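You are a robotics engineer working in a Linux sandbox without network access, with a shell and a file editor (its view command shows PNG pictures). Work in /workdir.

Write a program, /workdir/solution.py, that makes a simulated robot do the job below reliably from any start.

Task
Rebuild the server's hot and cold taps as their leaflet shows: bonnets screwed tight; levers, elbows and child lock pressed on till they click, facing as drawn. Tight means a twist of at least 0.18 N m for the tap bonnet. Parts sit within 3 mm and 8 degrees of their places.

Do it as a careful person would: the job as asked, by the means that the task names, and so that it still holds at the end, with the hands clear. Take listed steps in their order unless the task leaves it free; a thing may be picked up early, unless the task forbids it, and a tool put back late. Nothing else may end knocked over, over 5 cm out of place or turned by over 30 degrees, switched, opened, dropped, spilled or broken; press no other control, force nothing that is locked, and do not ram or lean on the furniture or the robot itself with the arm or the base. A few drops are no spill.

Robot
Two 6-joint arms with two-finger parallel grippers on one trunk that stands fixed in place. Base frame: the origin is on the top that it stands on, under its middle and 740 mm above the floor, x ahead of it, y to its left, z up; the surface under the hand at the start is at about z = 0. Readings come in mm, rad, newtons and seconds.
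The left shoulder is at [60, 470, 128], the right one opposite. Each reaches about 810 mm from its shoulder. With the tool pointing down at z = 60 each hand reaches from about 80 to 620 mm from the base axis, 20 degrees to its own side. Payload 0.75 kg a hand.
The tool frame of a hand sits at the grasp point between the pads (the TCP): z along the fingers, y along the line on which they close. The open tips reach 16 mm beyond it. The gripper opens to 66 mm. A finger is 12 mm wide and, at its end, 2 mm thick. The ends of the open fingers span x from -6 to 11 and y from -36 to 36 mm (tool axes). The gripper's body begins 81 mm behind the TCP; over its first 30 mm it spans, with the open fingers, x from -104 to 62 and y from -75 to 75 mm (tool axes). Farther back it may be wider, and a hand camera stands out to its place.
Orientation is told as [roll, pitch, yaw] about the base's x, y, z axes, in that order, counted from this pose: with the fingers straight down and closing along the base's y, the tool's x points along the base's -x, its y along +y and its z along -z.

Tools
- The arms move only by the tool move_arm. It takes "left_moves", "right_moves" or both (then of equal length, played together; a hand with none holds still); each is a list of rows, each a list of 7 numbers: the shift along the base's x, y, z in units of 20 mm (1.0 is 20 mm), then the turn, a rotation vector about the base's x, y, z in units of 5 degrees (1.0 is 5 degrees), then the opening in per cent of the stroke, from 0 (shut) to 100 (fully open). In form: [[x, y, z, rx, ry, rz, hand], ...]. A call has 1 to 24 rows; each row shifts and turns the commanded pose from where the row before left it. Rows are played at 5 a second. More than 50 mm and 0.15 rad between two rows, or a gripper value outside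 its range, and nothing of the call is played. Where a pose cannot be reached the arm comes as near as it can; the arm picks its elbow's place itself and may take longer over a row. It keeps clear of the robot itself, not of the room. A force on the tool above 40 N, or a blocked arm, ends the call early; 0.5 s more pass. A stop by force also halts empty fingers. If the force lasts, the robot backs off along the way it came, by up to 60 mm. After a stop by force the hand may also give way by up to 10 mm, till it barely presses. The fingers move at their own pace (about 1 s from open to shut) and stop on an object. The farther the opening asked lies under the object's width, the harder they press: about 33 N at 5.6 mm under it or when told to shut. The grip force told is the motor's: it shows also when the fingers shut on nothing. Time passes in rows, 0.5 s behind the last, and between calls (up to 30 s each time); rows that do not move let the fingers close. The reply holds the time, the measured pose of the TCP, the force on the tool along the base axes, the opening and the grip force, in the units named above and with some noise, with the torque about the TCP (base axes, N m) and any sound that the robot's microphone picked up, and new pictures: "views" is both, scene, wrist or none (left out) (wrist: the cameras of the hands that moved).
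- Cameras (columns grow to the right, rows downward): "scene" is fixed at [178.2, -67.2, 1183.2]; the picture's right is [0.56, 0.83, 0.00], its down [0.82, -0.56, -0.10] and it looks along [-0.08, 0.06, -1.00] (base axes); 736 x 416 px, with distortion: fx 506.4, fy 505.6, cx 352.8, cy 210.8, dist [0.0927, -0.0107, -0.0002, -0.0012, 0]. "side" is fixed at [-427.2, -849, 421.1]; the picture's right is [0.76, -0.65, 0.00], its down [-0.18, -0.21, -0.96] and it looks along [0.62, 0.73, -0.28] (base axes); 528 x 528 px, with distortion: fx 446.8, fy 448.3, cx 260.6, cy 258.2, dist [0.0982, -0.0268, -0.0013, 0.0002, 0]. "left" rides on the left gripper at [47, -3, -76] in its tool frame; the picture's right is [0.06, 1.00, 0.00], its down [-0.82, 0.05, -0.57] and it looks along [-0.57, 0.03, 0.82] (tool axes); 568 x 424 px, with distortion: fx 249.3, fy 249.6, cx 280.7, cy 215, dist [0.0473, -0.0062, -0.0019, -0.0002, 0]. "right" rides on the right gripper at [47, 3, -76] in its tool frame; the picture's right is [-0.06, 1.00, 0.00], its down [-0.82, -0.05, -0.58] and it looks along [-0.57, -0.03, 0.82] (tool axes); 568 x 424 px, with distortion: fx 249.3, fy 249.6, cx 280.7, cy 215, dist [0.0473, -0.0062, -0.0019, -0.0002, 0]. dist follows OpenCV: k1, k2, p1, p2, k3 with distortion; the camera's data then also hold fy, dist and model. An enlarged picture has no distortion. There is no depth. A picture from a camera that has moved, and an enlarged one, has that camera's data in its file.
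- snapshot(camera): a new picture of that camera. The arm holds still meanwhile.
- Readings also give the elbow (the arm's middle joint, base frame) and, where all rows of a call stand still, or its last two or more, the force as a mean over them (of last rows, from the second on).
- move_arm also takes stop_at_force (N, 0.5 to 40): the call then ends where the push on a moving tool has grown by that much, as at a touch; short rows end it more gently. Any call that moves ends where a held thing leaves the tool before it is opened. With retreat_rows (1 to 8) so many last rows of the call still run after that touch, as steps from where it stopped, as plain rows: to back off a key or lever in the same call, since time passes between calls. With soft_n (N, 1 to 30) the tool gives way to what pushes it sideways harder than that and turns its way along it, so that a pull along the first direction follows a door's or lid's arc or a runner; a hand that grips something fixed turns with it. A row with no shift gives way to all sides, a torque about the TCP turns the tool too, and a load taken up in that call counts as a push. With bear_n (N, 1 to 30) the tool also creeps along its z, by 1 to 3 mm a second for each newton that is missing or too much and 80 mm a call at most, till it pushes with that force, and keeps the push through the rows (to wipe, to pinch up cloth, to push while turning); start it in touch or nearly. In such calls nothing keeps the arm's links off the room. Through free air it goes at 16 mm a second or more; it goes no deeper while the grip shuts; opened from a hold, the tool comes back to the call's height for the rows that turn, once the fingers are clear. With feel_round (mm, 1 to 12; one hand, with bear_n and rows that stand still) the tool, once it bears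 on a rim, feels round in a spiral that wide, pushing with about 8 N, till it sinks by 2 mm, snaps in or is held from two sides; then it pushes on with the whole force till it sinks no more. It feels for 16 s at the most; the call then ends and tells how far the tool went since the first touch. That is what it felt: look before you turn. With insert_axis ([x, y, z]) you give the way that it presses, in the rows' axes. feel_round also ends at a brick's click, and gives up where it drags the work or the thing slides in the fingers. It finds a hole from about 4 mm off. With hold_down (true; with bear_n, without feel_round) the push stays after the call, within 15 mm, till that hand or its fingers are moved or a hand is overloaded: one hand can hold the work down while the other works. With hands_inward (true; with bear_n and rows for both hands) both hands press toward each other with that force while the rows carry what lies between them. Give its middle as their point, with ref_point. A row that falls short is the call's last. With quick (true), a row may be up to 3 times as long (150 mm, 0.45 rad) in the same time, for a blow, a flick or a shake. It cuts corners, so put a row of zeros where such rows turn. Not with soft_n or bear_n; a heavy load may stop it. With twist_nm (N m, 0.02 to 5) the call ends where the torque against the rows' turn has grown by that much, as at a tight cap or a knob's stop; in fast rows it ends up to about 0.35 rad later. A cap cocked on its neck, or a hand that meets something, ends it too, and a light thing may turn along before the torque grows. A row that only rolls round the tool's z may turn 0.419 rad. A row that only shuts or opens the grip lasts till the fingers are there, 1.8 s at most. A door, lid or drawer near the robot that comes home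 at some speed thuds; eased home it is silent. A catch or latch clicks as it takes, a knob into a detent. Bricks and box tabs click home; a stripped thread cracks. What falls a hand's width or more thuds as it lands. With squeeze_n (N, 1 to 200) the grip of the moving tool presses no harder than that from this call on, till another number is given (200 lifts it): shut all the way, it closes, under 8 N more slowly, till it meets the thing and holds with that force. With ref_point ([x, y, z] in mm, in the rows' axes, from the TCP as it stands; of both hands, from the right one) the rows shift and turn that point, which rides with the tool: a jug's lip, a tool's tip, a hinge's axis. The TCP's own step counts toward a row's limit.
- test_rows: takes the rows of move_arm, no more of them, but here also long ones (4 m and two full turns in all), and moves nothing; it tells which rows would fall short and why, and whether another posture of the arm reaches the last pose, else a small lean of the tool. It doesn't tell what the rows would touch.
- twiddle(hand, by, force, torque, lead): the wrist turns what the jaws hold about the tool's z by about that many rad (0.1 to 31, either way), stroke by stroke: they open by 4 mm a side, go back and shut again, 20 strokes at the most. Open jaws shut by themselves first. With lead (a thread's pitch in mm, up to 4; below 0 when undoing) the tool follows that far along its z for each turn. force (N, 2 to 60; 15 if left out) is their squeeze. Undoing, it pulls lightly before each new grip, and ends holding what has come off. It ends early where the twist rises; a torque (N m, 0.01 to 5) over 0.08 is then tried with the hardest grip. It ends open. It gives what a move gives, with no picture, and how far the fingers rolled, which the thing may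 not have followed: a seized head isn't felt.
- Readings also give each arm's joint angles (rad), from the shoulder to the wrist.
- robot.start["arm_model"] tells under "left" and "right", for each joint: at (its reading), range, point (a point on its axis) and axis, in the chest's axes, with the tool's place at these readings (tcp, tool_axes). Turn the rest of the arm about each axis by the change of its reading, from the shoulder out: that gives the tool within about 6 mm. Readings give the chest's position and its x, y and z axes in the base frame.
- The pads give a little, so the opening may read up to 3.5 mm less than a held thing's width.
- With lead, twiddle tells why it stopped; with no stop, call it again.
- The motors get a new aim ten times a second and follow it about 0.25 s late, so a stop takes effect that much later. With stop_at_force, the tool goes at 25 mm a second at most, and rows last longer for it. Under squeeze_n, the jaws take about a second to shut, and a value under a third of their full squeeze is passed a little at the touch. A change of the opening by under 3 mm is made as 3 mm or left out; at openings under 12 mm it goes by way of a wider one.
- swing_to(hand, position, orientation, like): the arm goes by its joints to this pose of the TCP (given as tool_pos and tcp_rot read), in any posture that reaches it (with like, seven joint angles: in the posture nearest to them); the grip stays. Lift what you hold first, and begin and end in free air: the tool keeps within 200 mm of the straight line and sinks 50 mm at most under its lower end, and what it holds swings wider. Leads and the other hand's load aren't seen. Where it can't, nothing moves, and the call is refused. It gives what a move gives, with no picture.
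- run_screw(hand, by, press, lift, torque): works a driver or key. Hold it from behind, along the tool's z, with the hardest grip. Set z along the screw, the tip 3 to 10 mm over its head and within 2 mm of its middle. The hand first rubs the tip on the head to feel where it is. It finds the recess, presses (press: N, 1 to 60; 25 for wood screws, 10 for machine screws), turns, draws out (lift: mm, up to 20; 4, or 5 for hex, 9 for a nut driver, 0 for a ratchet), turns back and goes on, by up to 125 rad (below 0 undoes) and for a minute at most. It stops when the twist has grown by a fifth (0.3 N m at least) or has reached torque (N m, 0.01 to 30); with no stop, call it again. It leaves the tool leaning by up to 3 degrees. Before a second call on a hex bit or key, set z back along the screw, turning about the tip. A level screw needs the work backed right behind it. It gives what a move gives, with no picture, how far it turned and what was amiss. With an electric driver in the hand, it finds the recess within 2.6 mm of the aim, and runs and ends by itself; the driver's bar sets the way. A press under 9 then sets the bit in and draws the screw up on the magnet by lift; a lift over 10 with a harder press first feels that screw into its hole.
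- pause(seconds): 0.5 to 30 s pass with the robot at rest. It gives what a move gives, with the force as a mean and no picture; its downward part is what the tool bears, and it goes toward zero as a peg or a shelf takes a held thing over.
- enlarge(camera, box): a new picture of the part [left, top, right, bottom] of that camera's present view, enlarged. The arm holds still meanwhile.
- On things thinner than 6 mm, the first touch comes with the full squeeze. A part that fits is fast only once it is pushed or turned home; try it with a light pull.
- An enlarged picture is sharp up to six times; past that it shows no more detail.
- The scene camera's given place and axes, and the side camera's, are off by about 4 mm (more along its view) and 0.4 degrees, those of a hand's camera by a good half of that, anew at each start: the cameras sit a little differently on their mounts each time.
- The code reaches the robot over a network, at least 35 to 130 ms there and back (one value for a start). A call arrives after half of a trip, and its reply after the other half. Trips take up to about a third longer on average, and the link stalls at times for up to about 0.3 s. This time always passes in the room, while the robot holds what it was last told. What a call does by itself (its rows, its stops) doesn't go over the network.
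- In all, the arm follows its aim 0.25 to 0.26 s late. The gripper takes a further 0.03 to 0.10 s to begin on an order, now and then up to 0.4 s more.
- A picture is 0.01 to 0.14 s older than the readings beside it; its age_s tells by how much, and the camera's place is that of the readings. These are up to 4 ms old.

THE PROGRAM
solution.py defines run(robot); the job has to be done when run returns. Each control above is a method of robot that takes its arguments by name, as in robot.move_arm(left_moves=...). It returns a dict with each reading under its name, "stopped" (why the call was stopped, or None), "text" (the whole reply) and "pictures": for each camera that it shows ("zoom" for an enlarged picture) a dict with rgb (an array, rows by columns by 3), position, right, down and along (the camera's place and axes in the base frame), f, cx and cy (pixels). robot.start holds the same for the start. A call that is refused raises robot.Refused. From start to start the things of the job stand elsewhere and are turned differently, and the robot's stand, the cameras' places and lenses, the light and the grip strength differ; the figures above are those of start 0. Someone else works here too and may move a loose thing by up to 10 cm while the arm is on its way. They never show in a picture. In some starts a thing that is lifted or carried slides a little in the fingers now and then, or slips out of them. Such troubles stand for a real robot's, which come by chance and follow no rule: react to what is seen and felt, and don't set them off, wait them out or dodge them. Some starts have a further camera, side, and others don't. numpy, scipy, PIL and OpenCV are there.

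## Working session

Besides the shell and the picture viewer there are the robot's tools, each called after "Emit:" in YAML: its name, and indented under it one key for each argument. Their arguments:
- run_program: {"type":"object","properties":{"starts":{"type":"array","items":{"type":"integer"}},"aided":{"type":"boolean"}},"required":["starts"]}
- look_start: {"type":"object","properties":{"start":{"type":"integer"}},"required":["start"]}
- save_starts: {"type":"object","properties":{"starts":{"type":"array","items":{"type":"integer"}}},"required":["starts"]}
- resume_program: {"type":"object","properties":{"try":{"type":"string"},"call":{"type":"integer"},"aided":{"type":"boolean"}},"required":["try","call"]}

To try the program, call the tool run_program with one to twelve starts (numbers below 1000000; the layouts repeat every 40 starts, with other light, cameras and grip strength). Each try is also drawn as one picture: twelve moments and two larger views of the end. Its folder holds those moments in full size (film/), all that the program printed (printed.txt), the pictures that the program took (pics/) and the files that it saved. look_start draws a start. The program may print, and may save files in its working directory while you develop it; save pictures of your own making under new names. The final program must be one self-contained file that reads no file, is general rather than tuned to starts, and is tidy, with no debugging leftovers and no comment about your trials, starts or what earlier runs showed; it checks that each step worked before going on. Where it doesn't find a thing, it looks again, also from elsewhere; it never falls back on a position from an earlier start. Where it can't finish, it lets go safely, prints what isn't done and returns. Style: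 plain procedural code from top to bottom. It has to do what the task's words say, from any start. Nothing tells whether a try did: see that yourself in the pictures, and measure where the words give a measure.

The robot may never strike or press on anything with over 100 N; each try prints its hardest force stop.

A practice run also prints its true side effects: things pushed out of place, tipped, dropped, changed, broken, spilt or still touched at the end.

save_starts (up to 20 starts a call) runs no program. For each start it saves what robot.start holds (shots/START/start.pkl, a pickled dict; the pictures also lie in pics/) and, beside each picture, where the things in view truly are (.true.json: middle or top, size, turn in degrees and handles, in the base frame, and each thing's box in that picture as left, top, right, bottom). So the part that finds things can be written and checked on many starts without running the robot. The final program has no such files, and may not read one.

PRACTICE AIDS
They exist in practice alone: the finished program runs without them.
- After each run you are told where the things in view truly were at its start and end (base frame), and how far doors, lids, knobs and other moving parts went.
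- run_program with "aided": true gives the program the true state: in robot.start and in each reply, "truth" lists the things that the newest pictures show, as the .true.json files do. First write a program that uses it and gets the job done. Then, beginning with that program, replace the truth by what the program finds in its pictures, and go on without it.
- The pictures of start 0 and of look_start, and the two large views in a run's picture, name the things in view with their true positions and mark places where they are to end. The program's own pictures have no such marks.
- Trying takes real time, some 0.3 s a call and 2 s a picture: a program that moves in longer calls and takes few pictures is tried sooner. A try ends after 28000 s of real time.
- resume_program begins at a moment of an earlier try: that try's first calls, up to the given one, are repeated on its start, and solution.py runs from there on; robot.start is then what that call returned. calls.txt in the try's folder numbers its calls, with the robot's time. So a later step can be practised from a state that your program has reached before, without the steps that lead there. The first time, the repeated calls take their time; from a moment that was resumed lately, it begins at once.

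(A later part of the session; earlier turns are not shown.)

```bash
cd /workdir && ls && wc -l src/*.py
```

```text
__pycache__
build.py
dev.py
exp1.py
exp10.py
exp11.py
exp12.py
exp13.py
exp14.py
exp15.py
exp2.py
exp3.py
exp4.py
exp5.py
exp6.py
exp7.py
exp8.py
exp9.py
fixm.py
harness.py
jl.py
kin.py
lagfit.py
lg.py
main.py
mont.py
partm.py
pics
runs
sf.py
sfit.py
shapefit.py
shots
solution.py
src
st12.py
start0
t1.py
t10.py
t11.py
t12.py
t13.py
t14.py
t15.py
t16.py
t17.py
t18.py
t19.py
t2.py
t3.py
t4.py
t5.py
t6.py
t7.py
t8.py
t9.py
tmp
vis.py
  160 src/a_geometry.py
  122 src/b_models.py
  160 src/c_vision.py
  201 src/d_arms.py
  113 src/e_room.py
   90 src/f_calibration.py
   86 src/h_planning.py
   77 src/i_handling.py
 1009 total
```

```bash
cd /workdir && cat src/a_*.py src/b_*.py
```

```text
"""Rebuilds the server's hot and cold taps as their leaflet shows.

Things are located by fitting their outlines to the edges in pictures. The tap unit itself
serves to calibrate both arms. Lengths are in mm; a pose is a 4 x 4 matrix in the base frame.
"""
from types import SimpleNamespace as Record

import cv2
import numpy as np
from scipy.optimize import least_squares
from scipy.spatial.transform import Rotation

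inv = np.linalg.inv
norm = np.linalg.norm


# ---------------------------------------------------------------------------------- geometry

def unit(v):
    v = np.asarray(v, float)
    return v / np.maximum(norm(v, axis=-1, keepdims=True), 1e-12)


def pose_of(axes, place):
    pose = np.zeros(np.shape(axes)[:-2] + (4, 4))
    pose[..., :3, :3], pose[..., :3, 3], pose[..., 3, 3] = axes, place, 1
    return pose


def frame(place=(0, 0, 0), degrees=(0, 0, 0)):
    """The pose at a place, turned by a rotation vector in degrees."""
    return pose_of(Rotation.from_rotvec(np.radians(degrees)).as_matrix(), place)


def motion(six):
    """The pose for a shift and a rotation vector in rad."""
    return pose_of(Rotation.from_rotvec(six[..., 3:]).as_matrix(), six[..., :3])


def six_of(pose):
    turn = Rotation.from_matrix(pose[..., :3, :3]).as_rotvec()
    return np.concatenate([pose[..., :3, 3], turn], -1)


def apply(pose, points):
    return np.asarray(points, float) @ pose[:3, :3].T + pose[:3, 3]


def lifted(pose, height):
    return frame((0, 0, height)) @ pose


def angle_between(a, b):
    return np.degrees(np.arccos(np.clip(np.sum(unit(a) * unit(b), -1), -1, 1)))


def heading(v):
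    return np.degrees(np.arctan2(v[1], v[0]))


# ------------------------------------------------------------------------------------ shapes
# A shape is a list of pieces: turned bodies, boxes and drawn lines.

def turned(profile, rings=(), bore=(), at=np.eye(4)):
    """A body about z. Profile, visible rings and bore are lists of (height, radius)."""
    profile = np.array(profile, float)
    low, high, radius = profile[0, 0], profile[-1, 0], profile[:, 1].max()
    return Record(form="turned", at=at, profile=profile, rings=rings, bore=np.array(bore, float),
                  middle=np.array([0, 0, (low + high) / 2]),
                  half=np.array([radius, radius, (high - low) / 2]))


def box(half, at, rounding=0.0):
    return Record(form="box", at=at, middle=np.zeros(3), half=np.array(half, float),
                  rounding=rounding)


def drawn(points):
    return Record(form="drawn", at=np.eye(4), points=np.array(points, float))


def placed(shape, pose):
    return [Record(**{**vars(piece), "at": pose @ piece.at}) for piece in shape]


def encloses(piece, points, skin=0.15):
    p = apply(inv(piece.at), points)
    if piece.form == "box":
        return distance_to(piece, points) < -skin
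    z, r = p[..., 2], np.hypot(p[..., 0], p[..., 1])
    wall = np.minimum(np.interp(z - skin, *piece.profile.T), np.interp(z + skin, *piece.profile.T))
    inside = (np.abs(z - piece.middle[2]) < piece.half[2] - skin) & (r < wall - skin)
    return inside & (r > np.interp(z, *piece.bore.T) + skin) if len(piece.bore) else inside


def distance_to(piece, points):
    """Signed distance to a box, or to the cylinder round a turned body."""
    p = np.abs(apply(inv(piece.at), points) - piece.middle)
    if piece.form == "box":
        d = p - (piece.half - piece.rounding)
        return norm(np.maximum(d, 0), axis=-1) + np.minimum(d.max(-1), 0) - piece.rounding
    side, end = np.hypot(p[..., 0], p[..., 1]) - piece.half[0], p[..., 2] - piece.half[2]
    outside = np.hypot(np.maximum(side, 0), np.maximum(end, 0))
    return outside + np.minimum(np.maximum(side, end), 0)


def along_line(a, b, step):
    count = max(1, int(norm(b - a) / step))
    share = (np.arange(count) + 0.5)[:, None] / count
    return a + (b - a) * share, np.tile(unit(b - a), (count, 1))


def edges_of(piece, eye, step):
    """Points and directions along the edges that a piece shows to an eye."""
    eye = apply(inv(piece.at), eye)
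    found = [(np.zeros((0, 3)), np.zeros((0, 3)))]
    if piece.form == "drawn":
        found += [along_line(a, b, step) for a, b in zip(piece.points, piece.points[1:])]
    elif piece.form == "turned":
        for z, r in piece.rings:
            a = np.linspace(0, 2 * np.pi, max(10, int(2 * np.pi * r / step)), endpoint=False)
            c, s = np.cos(a), np.sin(a)
            found.append((np.c_[r * c, r * s, z + 0 * a], np.c_[-s, c, 0 * a]))
        for (z0, r0), (z1, r1) in zip(piece.profile, piece.profile[1:]):
            cosine = (r0 + (r1 - r0) * (eye[2] - z0) / (z1 - z0)) / max(norm(eye[:2]), 1e-6)
            if z1 - z0 > 1.2 and abs(cosine) < 1:
                for a in np.arctan2(eye[1], eye[0]) + np.arccos(cosine) * np.array([1, -1]):
                    out = np.array([np.cos(a), np.sin(a), 0])
                    found.append(along_line(out * r0 + [0, 0, z0], out * r1 + [0, 0, z1], step))
    else:
        core = np.diag(piece.half - piece.rounding)
        for i in range(3):
            for a, b in ((1, 1), (1, -1), (-1, 1), (-1, -1)):
                u, v = a * core[(i + 1) % 3], b * core[(i + 2) % 3]
                out = unit(np.cross(core[i], u + v - eye))
                out *= np.sign(out @ (unit(u) + unit(v)))
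                if piece.rounding == 0 or min(out @ u, out @ v) >= 0:
                    middle = u + v + piece.rounding * out
                    found.append(along_line(middle - core[i], middle + core[i], step))
    points, directions = (np.vstack(x) for x in zip(*found))
    return apply(piece.at, points), directions @ piece.at[:3, :3].T


def hidden_by(shape, points, eye):
    rays = unit(eye - points)
    hidden = np.zeros(len(points), bool)
    for piece in shape:
        if piece.form == "drawn":
            continue
        to_middle = apply(piece.at, piece.middle) - points
        nearest = np.sum(to_middle * rays, 1)
        chord = np.sqrt(np.maximum(piece.half @ piece.half - np.sum(to_middle ** 2, 1)
                                   + nearest ** 2, 0))
        ask = ~hidden & (chord > 0) & (nearest + chord > 0.4)
        first, last = np.maximum(nearest - chord, 0.4)[ask], (nearest + chord)[ask]
        steps = first[:, None] + (last - first)[:, None] * np.linspace(0, 1, 30) ** 1.5
        samples = points[ask, None] + rays[ask, None] * steps[..., None]
        hidden[ask] = encloses(piece, samples).any(1)
    return hidden


# -------------------------------------------------------------------------------- the things
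# The tap unit's frame lies on the top between the taps, with x toward the manifold and y toward
# the hot tap. A part's frame lies in the middle of its underside, turned as when it is fitted.

HOT, COLD = 1, -1
TAP_Y, POST_X, RIM_Z, MANIFOLD_Z = 48.0, 62.0, 82.0, 63.9


def tap_unit():
    shape = [box((19.9, 84.85, 29.95), frame((59.9, 0, 33.95)), 5.5),
             box((64.3, 114.3, 2), frame((28.3, 0, 2)), 0.5)]
    for side in (HOT, COLD):
        y = side * TAP_Y
        label = [(45.7, 3.8), (58, 3.8), (58, 34.2), (45.7, 34.2), (45.7, 3.8)]
        shape += [
            turned([(21.5, 5.84), (34.5, 7.6), (44, 15.17), (62.1, 15.17)],
                   [(21.5, 5.84), (44, 15.17)], [(49.9, -1), (50, 10.27)], frame((0, y, 0))),
            turned([(62.15, 19.12), (65.05, 19.12)], [(62.15, 19.12), (65.05, 19.12)],
                   [(0, 10.27)], frame((0, y, 0))),
            turned([(65.05, 13.82), (81.2, 13.82), (RIM_Z, 13)], [(80.6, 10.27)],
                   [(80.6, 10.27), (RIM_Z, 11.5)], frame((0, y, 0))),
            turned([(MANIFOLD_Z, 5.08), (74.3, 5.08)], [(MANIFOLD_Z, 5.08)], (),
                   frame((POST_X, y, 0))),
            turned([(13, 7.6), (40, 7.6)], [(40, 7.6)], (), frame((0, y, 50.75), (0, 90, 0))),
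            drawn([(a, side * b, MANIFOLD_Z) for a, b in label])]
        shape += [turned([(4, 4.44), (5, 4.44)], [(5, 4.44)], (), frame((x, side * 104.25, 0)))
                  for x in (-26.35, 82.7)]
    return shape


def lever_shape(with_peg):
    shape = [turned([(0, 11), (18.8, 11)], [(0, 11), (18.8, 11)]),
             box((12, 8.95, 5.25), frame((-21, 0, 5.2)), 1.4),
             box((11.8, 12.9, 5.35), frame((-40.05, 0, 5.15)), 3.6)]
    return shape + [turned([(18.8, 3), (24.8, 3), (25.8, 2)], [(25.8, 2)])] * with_peg


def elbow_shape():
    outlet = frame((0, 0, 20.5), (0, 90, 0))
    return [turned([(0.35, 8.95), (25, 8.95), (28, 5.9)], [(0.35, 8.95), (14, 8.95), (28, 5.9)],
                   [(14, 6), (14.1, -1)]),
            turned([(7, 6.2), (28.5, 6.2)], [(28.5, 6.2)], (), outlet),
            turned([(19.85, 8.9), (22, 8.9)], [(19.85, 8.9), (22, 8.9)], (), outlet)]


UNIT = tap_unit()
UNIT_MIDDLE = frame((30, 0, 50))

SHAPES = {
    "cup": [turned([(0, 8.4), (1.55, 9.93), (19.5, 9.93), (20, 9.5)],
                   [(1.55, 9.93), (6.15, 9.93), (19.5, 9.93), (20, 4.8), (18.45, 3.26)],
                   [(5.9, -1), (6, 3.26), (18.45, 3.26), (20, 4.8)])],
    "stem": [turned([(0, 3), (14.1, 3)], [(0, 3)]),
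             turned([(14.1, 7), (16.7, 7)], [(14.1, 7), (16.7, 7)]),
             turned([(16.7, 3), (50.8, 3), (52, 1.8)], [(52, 1.8)])],
    "spring": [turned([(0.7, 6.5), (15, 6.5)], [(0.7, 6.5), (15, 6.5), (15, 5.05)], [(0, 5.05)])],
    "ring": [turned([(0.5, 18.4), (4.6, 18.4)], [(0.5, 18.4), (4.6, 18.4), (4.5, 14.05), (0.5, 14.05)],
                    [(0, 14.05)])],
    "bonnet": [turned([(0.4, 18.7), (19.5, 18.7), (19.6, 18.5), (22.4, 18.5)],
                      [(0.4, 18.7), (22.3, 18.5), (22.4, 4.05), (0.4, 14.8)],
                      [(19, 14.5), (19.1, 4.05)])],
    "elbow": elbow_shape(),
    "red lever": lever_shape(True),
    "blue lever": lever_shape(False),
    "lock": [turned([(0.1, 9), (11.6, 9), (13.6, 7)], [(0.1, 9), (11.6, 9), (13.6, 7), (0, 4.3)],
                    [(8.5, 3.3), (8.6, -1)])],
}

# The edge of a finger near its tip as the hand's camera sees it; y counts from the pad.
FINGER_EDGE = np.array([(13.35, 13.05, -9.35), (8.42, 1.65, 15.97), (8.72, 0, 15.06),
                        (-1.09, -0.1, 14.85), (-10.05, 2.43, -9.35)])
# Cuts through a finger: z, least and greatest x, inner and outer y.
FINGER_CUTS = np.array([(15.5, -1.1, 8.6, 0, 2), (-9.35, -10.05, 13.35, 2.4, 13.05),
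                        (-35, -22.5, 22, 4.8, 23), (-50, -30, 30, 6, 28), (-78, -22, 22, 8, 28)])


def finger_points(points, width):
    return [(points + [0, width / 2, 0]) * [1, side, 1] for side in (1, -1)]


def hand_balls(width):
    """Balls (x, y, z, radius, margin) in the tool frame that cover the hand."""
    balls = []
    for z in (14.6, 12, 8.5, 4, -2, -9, -18, -30, -45, -64):
        low, high, inner, outer = (np.interp(-z, -FINGER_CUTS[:, 0], c) for c in FINGER_CUTS.T[1:])
        r = (outer - inner) / 2
        for x in np.linspace(low + r, high - r, 3):
            balls += [(x, side * (width / 2 + inner + r), z, r, (15 - z) / 25) for side in (1, -1)]
    balls += [(x, y, -90, 14, 4) for x in (-12, 12) for y in np.linspace(-64, 64, 8)]
    balls += [(x, y, z, 16, 5) for x, z in ((-92, -110), (-71, -123)) for y in (-8, 8)]
    balls += [(51, 0, -82, 12, 4), (33, 0, -84, 8, 4), (-45, 0, -122, 16, 5), (-8, 0, -115, 28, 5),
              (0, 0, -150, 32, 6), (0, 0, -195, 42, 8)]
    return np.array(balls)


PINCH = np.array([3.7, 0, 14.0])
ALL_ROUND = range(0, 360, 15)


def kind(holds, seat, mouth, let_go, squeeze, **more):
    """holds: (point between the pads, width, turns of the closing line from y) in the part's frame.
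    seat, mouth, let_go: its underside's height when home, at the first touch and when released.
    """
    return Record(**{**dict(holds=holds, seat=seat, mouth=mouth, let_go=let_go, squeeze=squeeze,
                            x=0.0, round=True, click=False, soft=False), **more})


LEVER_HOLDS = [((0, 0, 9), 22, (-15, 0, 15, 165, 180, 195))]
KINDS = {
    "cup": kind([((0, 0, 15), 19.8, ALL_ROUND)], 50, RIM_Z, 73, 4, soft=True),
    "stem": kind([((0, 0, 32), 6, ALL_ROUND)], 56, 70, 60, 10),
    "spring": kind([((0, 0, 9.5), 12.6, ALL_ROUND)], 72.7, 108, 90, 8),
    "ring": kind([((0, 0, -3.5), 36.8, ALL_ROUND)], 65, RIM_Z, 74, 200, soft=True),
    "bonnet": kind([((0, 0, 12), 37, ALL_ROUND)], 70, 88, 78, 12),
    "elbow": kind([((0, 0, 15), 18, (0, 180)), ((9.9, 0, 20.35), 37.8, (90, 270))],
                  MANIFOLD_Z, 76, 68, 15, x=POST_X, round=False, click=True),
    "red lever": kind(LEVER_HOLDS, 95, 108.2, 100, 15, round=False, click=True),
    "blue lever": kind(LEVER_HOLDS, 95, 108.2, 100, 15, round=False, click=True),
    "lock": kind([((0, 0, 6.5), 18, ALL_ROUND)], 114, 121, 117, 12, click=True),
}
```

```bash
cd /workdir && cat src/c_*.py
```

```text
# ---------------------------------------------------------------------------------- pictures

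def camera_pose(picture):
    u, _, v = np.linalg.svd(np.array([picture["right"], picture["down"], picture["along"]]).T)
    return pose_of(u @ v, picture["position"])


def make_view(picture, pose=None):
    """An undistorted picture in Lab colours, with its camera and a mask of what to ignore."""
    rgb, f = picture["rgb"], picture["f"]
    centre = np.array([picture["cx"], picture["cy"]])
    if "dist" in picture:
        given = np.array([[f, 0, centre[0]], [0, picture.get("fy", f), centre[1]], [0, 0, 1]])
        square = np.array([[f, 0, centre[0]], [0, f, centre[1]], [0, 0, 1]])
        rgb = cv2.undistort(rgb, given, np.array(picture["dist"], float), None, square)
    smooth = cv2.GaussianBlur(rgb.astype(np.float32) / 255, (0, 0), 0.8)
    return Record(rgb=rgb, lab=cv2.cvtColor(smooth, cv2.COLOR_RGB2Lab), f=f, centre=centre,
                  pose=camera_pose(picture) if pose is None else pose, size=rgb.shape[1::-1],
                  mask=np.zeros(rgb.shape[:2], np.uint8), responses={})


def pixels(view, points):
    p = apply(inv(view.pose), points)
    return p[..., :2] / np.maximum(p[..., 2:], 1.0) * view.f + view.centre


def on_plane(view, pixel, height):
    """Where the ray through a pixel meets a level plane."""
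    ray = view.pose[:3, :3] @ np.r_[(np.asarray(pixel) - view.centre) / view.f, 1]
    return view.pose[:3, 3] + ray * (height - view.pose[2, 3]) / min(ray[2], -1e-3)


def in_sight(view, points):
    u = pixels(view, points)
    seen = (u > 3).all(1) & (u < np.array(view.size) - 4).all(1)
    seen[seen] = view.mask[u[seen, 1].astype(int), u[seen, 0].astype(int)] == 0
    return seen


def mask_out(view, points, margin):
    """Ignores the convex hull of some points, widened by a margin in pixels."""
    hull = cv2.convexHull(np.clip(pixels(view, points), -9000, 9000).astype(np.int32))
    cv2.fillConvexPoly(view.mask, hull, 1)
    cv2.polylines(view.mask, [hull], True, 1, 2 * int(np.ceil(margin)) + 1)


def outline(view, shape, pose, step, screens=()):
    """The visible edge points of a shape and their directions, in the shape's frame."""
    eye = apply(inv(pose), view.pose[:3, 3])
    points, directions = (np.vstack(x) for x in zip(*(edges_of(p, eye, step) for p in shape)))
    seen = in_sight(view, apply(pose, points))
    seen[seen] = ~hidden_by(shape + placed(screens, inv(pose)), points[seen], eye)
    return points[seen], directions[seen]


def pixel_normals(view, pose, points, directions):
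    u = pixels(view, apply(pose, points))
    t = unit(pixels(view, apply(pose, points + 0.05 * directions)) - u)
    return u, np.c_[-t[:, 1], t[:, 0]]


def nearest_edges(view, u, normals, width):
    """For each pixel the offset along its normal to the likeliest edge, and a weight."""
    pitch = max(0.5, width / 5)
    offsets = np.arange(-16, 17) * pitch
    image = view.lab if pitch < 1.3 else cv2.GaussianBlur(view.lab, (0, 0), 0.6 * pitch)
    profile = 0
    for aside in (-1.5, 0, 1.5):
        start = u + aside * np.c_[normals[:, 1], -normals[:, 0]]
        at = (start[:, None] + offsets[:, None] * normals[:, None]).astype(np.float32)
        profile += cv2.remap(image, at, None, cv2.INTER_LINEAR, None, cv2.BORDER_REPLICATE) / 3
    slope = norm(profile[:, 2:] - profile[:, :-2], axis=2) / (2 * min(pitch, 1.3))
    before, here, after, offsets = slope[:, :-2], slope[:, 1:-1], slope[:, 2:], offsets[2:-2]
    score = (here >= before) * (here >= after) * np.minimum(here, 12)
    score = score * np.exp(-0.5 * (offsets / (1.5 * width)) ** 2)
    best = np.arange(len(u)), score.argmax(1)
    a, b, c = before[best], here[best], after[best]
    fine = np.clip(0.5 * (a - c) / np.minimum(a - 2 * b + c, -1e-6), -0.5, 0.5)
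    return offsets[best[1]] + pitch * fine, (score[best] > 0) * b ** 2 / (b ** 2 + 1.5 ** 2)


def fit(view, shape, pose, about, spread, start=None, widths=(6, 4, 2.5, 1.5, 1, 1), step=1.0,
        screens=()):
    """Moves a shape from its expected pose till its outline lies on the picture's edges.

    The spread (3 x mm, 3 x degrees) tells how well that pose is known, along and round the axes
    of the frame `about`. The quality is the share of the outline that found an edge.
    """
    local = inv(about) @ pose
    shape = placed(shape, local)
    now = about if start is None else start @ inv(local)
    prior = np.diag(np.r_[spread[:3], np.radians(spread[3:])] ** -2.0)
    for i, width in enumerate(widths):
        if i % 2 == 0 or i == len(widths) - 1:
            points, directions = outline(view, shape, now, step, screens)
        if len(points) < 8:
            return Record(pose=pose, quality=0.0, count=0, covariance=inv(prior))
        u, normals = pixel_normals(view, now, points, directions)
        offset, weight = nearest_edges(view, u, normals, width)
        seen_from = inv(view.pose) @ now
        p = apply(seen_from, points)
        pull = np.c_[normals, -np.sum(normals * p[:, :2], 1) / p[:, 2]] * view.f / p[:, 2:]
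        pull = pull @ seen_from[:3, :3]
        jacobian = np.c_[pull, np.cross(points, pull)]
        so_far, x = six_of(inv(about) @ now), np.zeros(6)
        for scale in (width, width, width / 2, width / 2, width / 2):
            w = weight / (1 + ((offset - jacobian @ x) / scale) ** 2) ** 2 / (2 * width ** 2)
            information = jacobian.T @ (jacobian * w[:, None]) + prior
            x = np.linalg.solve(information, jacobian.T @ (w * offset) - prior @ so_far)
        now = now @ motion(x)
    quality = float(np.mean(weight * np.exp(-0.5 * (offset - jacobian @ x) ** 2)))
    return Record(pose=now @ local, quality=quality, count=len(points),
                  covariance=inv(information))


def edge_responses(view, shrink):
    """How much each pixel of the shrunk picture looks like an edge, for eight directions."""
    if shrink not in view.responses:
        image = cv2.resize(view.lab, None, fx=1 / shrink, fy=1 / shrink,
                           interpolation=cv2.INTER_AREA)
        gx, gy = cv2.Sobel(image, -1, 1, 0) / 8, cv2.Sobel(image, -1, 0, 1) / 8
        xx, xy, yy = (gx * gx).sum(2), (gx * gy).sum(2), (gy * gy).sum(2)
        layers = []
        for a in np.arange(8) * np.pi / 8:
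            c, s = float(np.cos(a)), float(np.sin(a))
            energy = np.maximum(c * c * xx + 2 * c * s * xy + s * s * yy, 0)
            r = (energy / (xx + yy + 1e-6)) ** 4 * energy / (energy + 9)
            layers.append(cv2.GaussianBlur(r, (0, 0), 0.9) - 0.7 * cv2.GaussianBlur(r, (0, 0), 5))
        view.responses[shrink] = np.array(layers)
    return view.responses[shrink]


def best_shift(view, shape, pose, reach, shrink, step, screens=()):
    """Slides an outline over the picture by up to `reach` pixels: best score and its shift."""
    points, directions = outline(view, shape, pose, step, screens)
    if len(points) < 8:
        return 0.0, np.zeros(2)
    u, normals = pixel_normals(view, pose, points, directions)
    n = int(reach / shrink) + 1
    padded = np.pad(edge_responses(view, shrink), ((0, 0), (n, n + 1), (n, n + 1)))
    layer = np.round(np.arctan2(normals[:, 1], normals[:, 0]) / np.pi * 8).astype(int) % 8
    corner = np.round((u + 0.5) / shrink - 0.5).astype(int)
    score = sum(padded[k, y:y + 2 * n + 1, x:x + 2 * n + 1] for k, (x, y) in zip(layer, corner))
    y, x = np.unravel_index(score.argmax(), score.shape)
    return float(score.max()) / len(points), shrink * np.array([x - n, y - n], float)


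def swung(view, pose, point, shift):
    """A pose turned about the camera so that a point of it moves by some pixels."""
    eye = view.pose[:3, 3]
    ray = view.pose[:3, :3] @ np.r_[(pixels(view, point) + shift - view.centre) / view.f, 1]
    turn = np.degrees(np.cross(unit(point - eye), unit(ray)))
    return frame(eye, turn) @ frame(-eye) @ pose


def slid(view, pose, point, shift):
    """A pose shifted level so that a point of it moves by some pixels."""
    return frame(on_plane(view, pixels(view, point) + shift, point[2]) - point) @ pose
```

```bash
cd /workdir && cat src/d_*.py
```

```text
# -------------------------------------------------------------------------------------- arms
# Joint angles q are the true ones, counted alike for both arms; a reading is q - offsets.

HANDS = ("left", "right")
FINGERS_DOWN = np.diag([-1.0, 1.0, -1.0])
LOWEST = np.array([-2.4, -1.6, 0.3, -2.3, 0.3, -2.9])
HIGHEST = np.array([2.4, 1.17, 2.85, 2.3, 2.12, 2.9])
FRICTION = np.array([2.2, 3.5, 7.0, 1.5, 2.5, 2.0]) / 1000
STROKE = 66.0


def read_pose(reply, hand):
    axes = Rotation.from_euler("xyz", reply[hand + "_tcp_rot"]).as_matrix() @ FINGERS_DOWN
    return pose_of(axes, reply[hand + "_tool_pos"])


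def arm_links(arm, q):
    """The tool's pose, the elbow and the wrist for one or many sets of joint angles."""
    swing, rise = q[..., 0], q[..., 1] + arm.bend
    elbow = arm.shoulder + arm.upper * np.stack(
        [np.cos(swing) * np.sin(rise), np.sin(swing) * np.sin(rise), np.cos(rise)], -1)
    forearm = Rotation.from_euler("ZY", np.stack([swing, q[..., 1] + q[..., 2] - np.pi / 2], -1))
    wrist = elbow + arm.fore * forearm.apply([1, 0, 0])
    axes = (forearm * Rotation.from_euler("XYX", q[..., 3:])).as_matrix()
    axes = axes[..., [2, 1, 0]] * [-1, 1, 1]
    return pose_of(axes, wrist + arm.tool * axes[..., 2]), elbow, wrist


def tool_pose(arm, q):
    return arm_links(arm, q)[0]


def joints_for(arm, pose):
    """Joint angles for one or many poses; too far a pose gets the arm stretched straight."""
    wrist = pose[..., :3, 3] - arm.tool * pose[..., :3, 2] - arm.shoulder
    far = norm(wrist, axis=-1)
    upper, fore = arm.upper, arm.fore
    at_shoulder = np.arccos(np.clip((far ** 2 + upper ** 2 - fore ** 2) / (2 * far * upper), -1, 1))
    at_elbow = np.arccos(np.clip((upper ** 2 + fore ** 2 - far ** 2) / (2 * upper * fore), -1, 1))
    swing = np.arctan2(wrist[..., 1], wrist[..., 0])
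    shoulder = np.arccos(wrist[..., 2] / far) - at_shoulder - arm.bend
    elbow = np.pi - at_elbow + arm.bend
    forearm = Rotation.from_euler("ZY", np.stack([swing, shoulder + elbow - np.pi / 2], -1))
    hand = Rotation.from_matrix((pose[..., :3, :3] * [-1, 1, 1])[..., [2, 1, 0]])
    return np.concatenate([np.stack([swing, shoulder, elbow], -1),
                           (forearm.inv() * hand).as_euler("XYX")], -1)


def in_range(arm, q):
    q = q - arm.offsets
    return ((q > LOWEST) & (q < HIGHEST)).all(-1)


def make_arm(start, hand):
    model = start["arm_model"][hand]
    shoulder, elbow, wrist = np.array(model["point"])[[1, 3, 5]]
    upper = elbow - shoulder
    out = np.cross(model["axis"][1], [0, 0, 1])
    picture = start["pictures"][hand]
    read = read_pose(start, hand)
    arm = Record(hand=hand, side=np.sign(shoulder[1]),
                 shoulder=shoulder + np.round(start["chest position"]), upper=norm(upper),
                 bend=np.arctan2(upper @ out, upper[2]) - model["at"][1],
                 fore=norm(wrist - elbow), tool=norm(model["tcp"] - wrist),
                 offsets=np.zeros(6), given_mount=inv(read) @ camera_pose(picture),
                 lens=make_view(picture), order=read, order_known=False, opening=STROKE,
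                 lag=np.zeros(6))
    arm.mount = arm.given_mount
    return arm


def take_readings(job, reply):
    job.reply = reply
    for arm in job.arms:
        arm.q = joints_for(arm, read_pose(reply, arm.hand)) + arm.offsets
        arm.pose = tool_pose(arm, arm.q)
        arm.width = reply[arm.hand + "_width"]
    return reply


def drag(arm, q):
    """How far the joints' orders lie beyond them: a part for weight, and a part for friction."""
    pose, _, wrist = arm_links(arm, q)
    wrist, tool = (norm(p[..., :2] - arm.shoulder[:2], axis=-1) for p in (wrist, pose[..., :3, 3]))
    weight, friction = np.zeros(np.shape(q)), np.zeros(np.shape(q)) + FRICTION
    weight[..., 1] = 0.001 - 2.45e-5 * (wrist + tool)
    weight[..., 2] = -0.0045 - 6e-5 * (tool - wrist)
    friction[..., 1] += 1.6e-5 * (wrist + tool)
    return weight + arm.lag, friction


def orders_for(arm, path):
    """Joint orders that lead along a path although each joint sticks within a band of friction."""
    orders, rest, sense = [], arm.q, np.zeros(6)
    for q, weight, friction in zip(path, *drag(arm, np.array(path))):
        moves = np.abs(q - rest) > 7e-4
        sense = np.where(moves, np.sign(q - rest), sense)
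        rest = np.where(moves, q, rest)
        orders.append(q - arm.offsets + weight + sense * friction)
    return np.array(orders), sense


def play(job, arm, poses, **options):
    """Orders a run of poses, one a row. Tells whether it was played to its end."""
    rows, last = [], arm.order
    for pose in poses:
        shift = pose[:3, 3] - last[:3, 3]
        turn = Rotation.from_matrix(pose[:3, :3] @ last[:3, :3].T).as_rotvec()
        count = int(max(norm(shift) / 48, norm(turn) / 0.145)) + 1
        row = np.r_[shift / 20 / count, np.degrees(turn) / 5 / count, arm.opening / STROKE * 100]
        rows += [[float(x) for x in row]] * count
        last = pose
    for first in range(0, len(rows), 24):
        reply = job.robot.move_arm(**{arm.hand + "_moves": rows[first:first + 24]}, **options)
        take_readings(job, reply)
        if "commanded pose is now the measured one" in reply["text"]:
            arm.order = read_pose(reply, arm.hand)
            return False
        if reply["stopped"] or "out of reach" in reply["text"]:
            guess_order(arm)
            return False
    arm.order = last
    return True


def resting_order(arm):
    return tool_pose(arm, arm.q - arm.offsets + drag(arm, arm.q)[0])


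def guess_order(arm):
    """After a call that moved the ordered pose by itself, it is known only roughly."""
    arm.order, arm.order_known = resting_order(arm), False


def renew_order(job, arm):
    """In free air, sets the ordered pose anew."""
    order = resting_order(arm)
    angles = Rotation.from_matrix(order[:3, :3] @ FINGERS_DOWN).as_euler("xyz")
    try:
        take_readings(job, job.robot.swing_to(
            hand=arm.hand, position=order[:3, 3].tolist(), orientation=angles.tolist(),
            like=job.reply[arm.hand + "_joint angles"]))
        arm.order, arm.order_known = order, True
    except job.robot.Refused:
        pass


def follow(job, arm, path, free=True, **options):
    """Moves through a list of joint angles, one a row."""
    orders, sense = orders_for(arm, path)
    done = play(job, arm, tool_pose(arm, orders), **options)
    if done and free:
        arm.lag = np.clip(arm.lag + 0.35 * np.abs(sense) * (path[-1] - arm.q), -0.03, 0.03)
    return done


def straight(start, goal, step, degrees=7.0):
    """Poses along the straight line, without its start."""
    shift = goal[:3, 3] - start[:3, 3]
    turn = Rotation.from_matrix(goal[:3, :3] @ start[:3, :3].T).as_rotvec()
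    count = int(max(norm(shift) / step, np.degrees(norm(turn)) / degrees)) + 1
    share = np.arange(1, count + 1)[:, None] / count
    return pose_of(Rotation.from_rotvec(turn * share).as_matrix() @ start[:3, :3],
                   start[:3, 3] + shift * share)


def glide(job, arm, goal, step=15.0, **options):
    """Moves the tool straight to a pose."""
    return follow(job, arm, joints_for(arm, straight(arm.pose, goal, step)), **options)


def set_grip(job, arm, opening, **options):
    arm.opening = float(np.clip(opening, 0, STROKE))
    return play(job, arm, [resting_order(arm)], **options)


def hand_view(job, arm, points=None, most=4.0):
    """A picture from the hand's camera, enlarged as far as still shows some points."""
    lens = arm.lens
    lens.pose = arm.pose @ arm.mount
    u = np.array([(0, 0), lens.size]) if points is None else pixels(lens, points)
    view = make_view(take_picture(job, arm.hand, lens, u, most), lens.pose)
    for cuts in (FINGER_CUTS[:2], FINGER_CUTS[1:3], FINGER_CUTS[2:4]):
        corners = np.array([(c[i], c[j], c[0]) for c in cuts for i in (1, 2) for j in (3, 4)])
        for finger in finger_points(corners, arm.width):
            mask_out(view, apply(arm.pose, finger), 2 + view.f / (150 if cuts[0, 0] > 0 else 50))
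    return view


def take_picture(job, camera, lens, u, most):
    """The part of a camera's view that holds the pixels u."""
    size = np.array(lens.size, float)
    low, high = np.clip(u.min(0), 0, size), np.clip(u.max(0), 0, size)
    share = max(((high - low) / size).max(), 1 / most)
    if share > 0.9:
        return job.robot.snapshot(camera=camera)["pictures"][camera]
    corner = np.clip((low + high - share * size) / 2, 0, size - share * size)
    window = [int(round(x)) for x in np.r_[corner, corner + share * size]]
    return job.robot.enlarge(camera=camera, box=window)["pictures"]["zoom"]
```

```bash
cd /workdir && cat src/e_*.py src/f_*.py
```

```text
# ---------------------------------------------------------------------------- keeping clear

def robot_body(job):
    pieces = [turned([(0, 48), (62, 48)]), turned([(62, 38), (105, 38)]),
              turned([(0, 22), (700, 22)], at=frame((0, 0, 95), (0, -20, 0)))]
    for arm in job.arms:
        foot = frame(arm.shoulder * [1, 1, 0])
        pieces += placed([turned([(0, 103), (22, 103)]), turned([(22, 68), (165, 68)]),
                          box((60, 60, 28), frame((-125, 0, 28)))], foot)
    return pieces


def obstacles(job, without=()):
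    """Pieces that the arms keep clear of, each with its margin."""
    found = [(piece, 8.0) for piece in robot_body(job)]
    if job.unit is not None:
        found += [(piece, 0.5) for piece in placed(UNIT, job.unit) if piece.form != "drawn"]
    for thing in job.things:
        if not any(thing is other for other in without):
            found += [(piece, thing.doubt) for piece in placed(SHAPES[thing.kind], thing.pose)]
    return found


def clearance(job, arm, q, width, without=(), load=()):
    """The least room round hand, forearm and load, less the margins, for rows of joint angles."""
    poses, elbow, wrist = arm_links(arm, q)
    balls = np.vstack([hand_balls(width)] + list(load))
    centres = np.einsum("nij,mj->nmi", poses[:, :3, :3], balls[:, :3]) + poses[:, None, :3, 3]
    share = np.linspace(0.15, 1, 6)[:, None]
    centres = np.concatenate([centres, wrist[:, None] + (elbow - wrist)[:, None] * share], 1)
    radii = np.r_[balls[:, 3] + balls[:, 4], np.full(6, 48.0)]
    room = np.minimum((centres[..., 2] - radii).min(1) - 0.5, 30.0)
    for piece, margin in obstacles(job, without):
        near = norm(centres - apply(piece.at, piece.middle), axis=-1) < norm(piece.half) + radii + 40
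        rows, columns = np.nonzero(near)
        gaps = distance_to(piece, centres[rows, columns]) - radii[columns] - margin
        np.minimum.at(room, rows, gaps)
    return room


def load_balls(shape, held):
    """Balls in the tool frame that cover a held part."""
    return [[*apply(held @ piece.at, piece.middle), norm(piece.half), 2] for piece in shape]


def joint_line(arm, a, b, step=40.0, angle=0.125):
    """Rows that lead from one set of joint angles to another."""
    poses = tool_pose(arm, np.linspace(a, b, 9))
    length = norm(np.diff(poses[:, :3, 3], axis=0), axis=1).max() * 8
    turn = norm(six_of(inv(poses[:-1]) @ poses[1:])[:, 3:], axis=1).max() * 8
    return np.linspace(a, b, int(max(length / step, turn / angle)) + 2)[1:]


def raised(arm, q, height):
    """A posture with the tool over its present place, or drawn back, at least at some height."""
    pose = tool_pose(arm, q)
    if pose[2, 3] >= height:
        return q
    inward = unit((arm.shoulder - pose[:3, 3]) * [1, 1, 0])
    for back in np.arange(0, 200, 5.0):
        higher = joints_for(arm, frame(inward * back + [0, 0, height - pose[2, 3]]) @ pose)
        if higher[2] > min(q[2] - 0.05, 0.5):
            break
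    return np.clip(higher, LOWEST + arm.offsets, HIGHEST + arm.offsets)


def drawn_in(arm, swing):
    """The posture in which an arm waits, high and near its shoulder."""
    return np.array([swing, -0.42, 1.8, 0, 1.76, 0])


def travel(job, arm, goal, width=None, load=(), without=()):
    """Goes to some joint angles over whatever stands in the way, and arrives moving down."""
    width = arm.opening if width is None else width
    if not arm.order_known:
        renew_order(job, arm)
    ends = clearance(job, arm, np.array([arm.q, goal]), width, without, load)
    lowest = max(arm.pose[2, 3], tool_pose(arm, goal)[2, 3]) + 15
    best = None
    for height, inward in [(lowest, 0), (110, 0), (150, 0), (190, 0), (250, 0), (330, 0),
                           (190, 1), (330, 1)]:
        corners = [raised(arm, q, max(height, lowest)) for q in (arm.q, goal)]
        if inward:
            corners[1:1] = [drawn_in(arm, arm.q[0]), drawn_in(arm, goal[0])]
        corners = [arm.q] + corners + [goal]
        legs = [joint_line(arm, a, b, 12.0) for a, b in zip(corners, corners[1:])]
        rooms = [clearance(job, arm, leg, width, without, load).min() for leg in legs]
        spare = min(rooms[0] - min(ends[0] - 2, 0), rooms[-1] - min(ends[1] - 2, 0),
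                    min(rooms[1:-1]) - 14)
        if best is None or spare > best[0]:
            best = spare, corners
        if spare >= 0:
            break
    corners = best[1]
    path = [joint_line(arm, a, b) for a, b in zip(corners[:-2], corners[1:-1])
            if np.abs(a - b).max() > 1e-3]
    arm.opening = width
    return follow(job, arm, np.vstack(path + [joint_line(arm, corners[-2], goal, 20.0)]))


def park(job, arm):
    goal = drawn_in(arm, 0.3 * arm.side)
    if np.abs(arm.q - goal).max() > 0.1:
        travel(job, arm, goal)


def take_turn(job, arm):
    """Only one arm works at a time."""
    for other in job.arms:
        if other is not arm:
            park(job, other)


# ------------------------------------------------------------------------------- calibration

def measure_mount(arm, view):
    """Sets the camera's place on the hand by where it sees the finger tips."""
    view.pose, view.mask = arm.given_mount, np.zeros_like(view.mask)
    shape = [drawn(points) for points in finger_points(FINGER_EDGE, arm.width)]
    tips = frame((0, 0, 16))
    _, shift = best_shift(view, shape, np.eye(4), view.f / 10, view.f / 249, 1.0)
    found = fit(view, shape, np.eye(4), tips, (5, 5, 5, 0.2, 0.2, 0.2),
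                swung(view, np.eye(4), tips[:3, 3], shift), step=0.7)
    if found.quality > 0.6:
        arm.mount = inv(found.pose) @ arm.given_mount
    return found.quality > 0.6


def unit_corners(job):
    return apply(job.unit, [(x, y, z) for x in (-40, 96) for y in (-120, 120) for z in (0, 80)])


def pointing(arm, target, lean, roll, in_tool):
    """The tool leaning away from the shoulder, with a target at some place in its frame."""
    outward = heading(target - arm.shoulder)
    pose = frame(target, (0, 0, outward)) @ frame(degrees=(0, -lean, 0))
    return pose @ frame(degrees=(0, 0, roll)) @ pose_of(FINGERS_DOWN, 0) @ frame(-np.array(in_tool))


def sight_unit(job, arm, first):
    """Where the hand's camera sees the tap unit, with the weights of that measurement."""
    view = hand_view(job, arm, None if first else unit_corners(job))
    about = job.unit @ UNIT_MIDDLE
    trials = []
    for roll in (-6, -3, 0, 3, 6) if first else (0,):
        pose = about @ frame(degrees=(0, 0, roll)) @ inv(UNIT_MIDDLE)
        score, shift = best_shift(view, UNIT, pose, 70 if first else 30, 2, 3.0)
        trials.append((score, swung(view, pose, about[:3, 3], shift)))
    start = max(trials, key=lambda trial: trial[0])[1]
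    found = fit(view, UNIT, start, start @ UNIT_MIDDLE, (20, 20, 20, 5, 5, 5), step=1.5)
    if found.quality < 0.5 or found.count < 200:
        return None
    floor = np.diag(np.r_[[0.4] * 3, np.radians([0.1] * 3)] ** 2)
    return Record(arm=arm, reading=arm.q - arm.offsets,
                  seen=inv(arm.pose) @ found.pose @ UNIT_MIDDLE,
                  weights=inv(np.linalg.cholesky(4 * found.covariance + floor)))


def adjust(job, sightings, rough):
    """Finds the joint offsets and the unit's pose that explain all sightings best."""
    def unpack(x):
        return x[:12].reshape(2, 6), rough @ motion(np.r_[x[12:14], 0, 0, 0, x[14]])

    def misfit(x):
        offsets, pose = unpack(x)
        errors = [x / np.r_[np.radians([1.2, 1.2, 1.2, 3, 3, 3] * 2), 8, 8, 0.01]]
        for s in sightings:
            tool = tool_pose(s.arm, s.reading + offsets[HANDS.index(s.arm.hand)])
            errors.append(s.weights @ six_of(inv(pose @ UNIT_MIDDLE) @ tool @ s.seen))
        return np.concatenate(errors)

    solved = least_squares(misfit, np.zeros(15), loss="soft_l1", f_scale=2.0, x_scale="jac")
    offsets, job.unit = unpack(solved.x)
    for arm, found in zip(job.arms, offsets):
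        arm.offsets = found
    take_readings(job, job.reply)
    return solved.fun[15:].reshape(-1, 6)


def calibrate(job):
    """Each arm looks at the tap unit from several sides."""
    rough, sightings = job.unit, []
    for arm in job.arms:
        take_turn(job, arm)
        count = 0
        for lean, roll, distance in [(20, 0, 135), (5, 40, 120), (35, 0, 110), (5, -40, 120),
                                     (25, 25, 160), (25, -25, 160), (10, 0, 180)]:
            middle = (job.unit @ UNIT_MIDDLE)[:3, 3]
            q = joints_for(arm, np.array([pointing(arm, middle, lean + more, roll, (15, 0, distance))
                                          for more in range(0, 40, 5)]))
            q = q[in_range(arm, q) & (q[:, 2] > 0.55) & (clearance(job, arm, q, STROKE) > 20)]
            if count == 4 or not len(q) or not travel(job, arm, q[0], STROKE):
                continue
            sighting = sight_unit(job, arm, count == 0)
            if sighting:
                sightings.append(sighting)
                adjust(job, sightings, rough)
                count += 1
        if count < 2:
            return False
    return True
```

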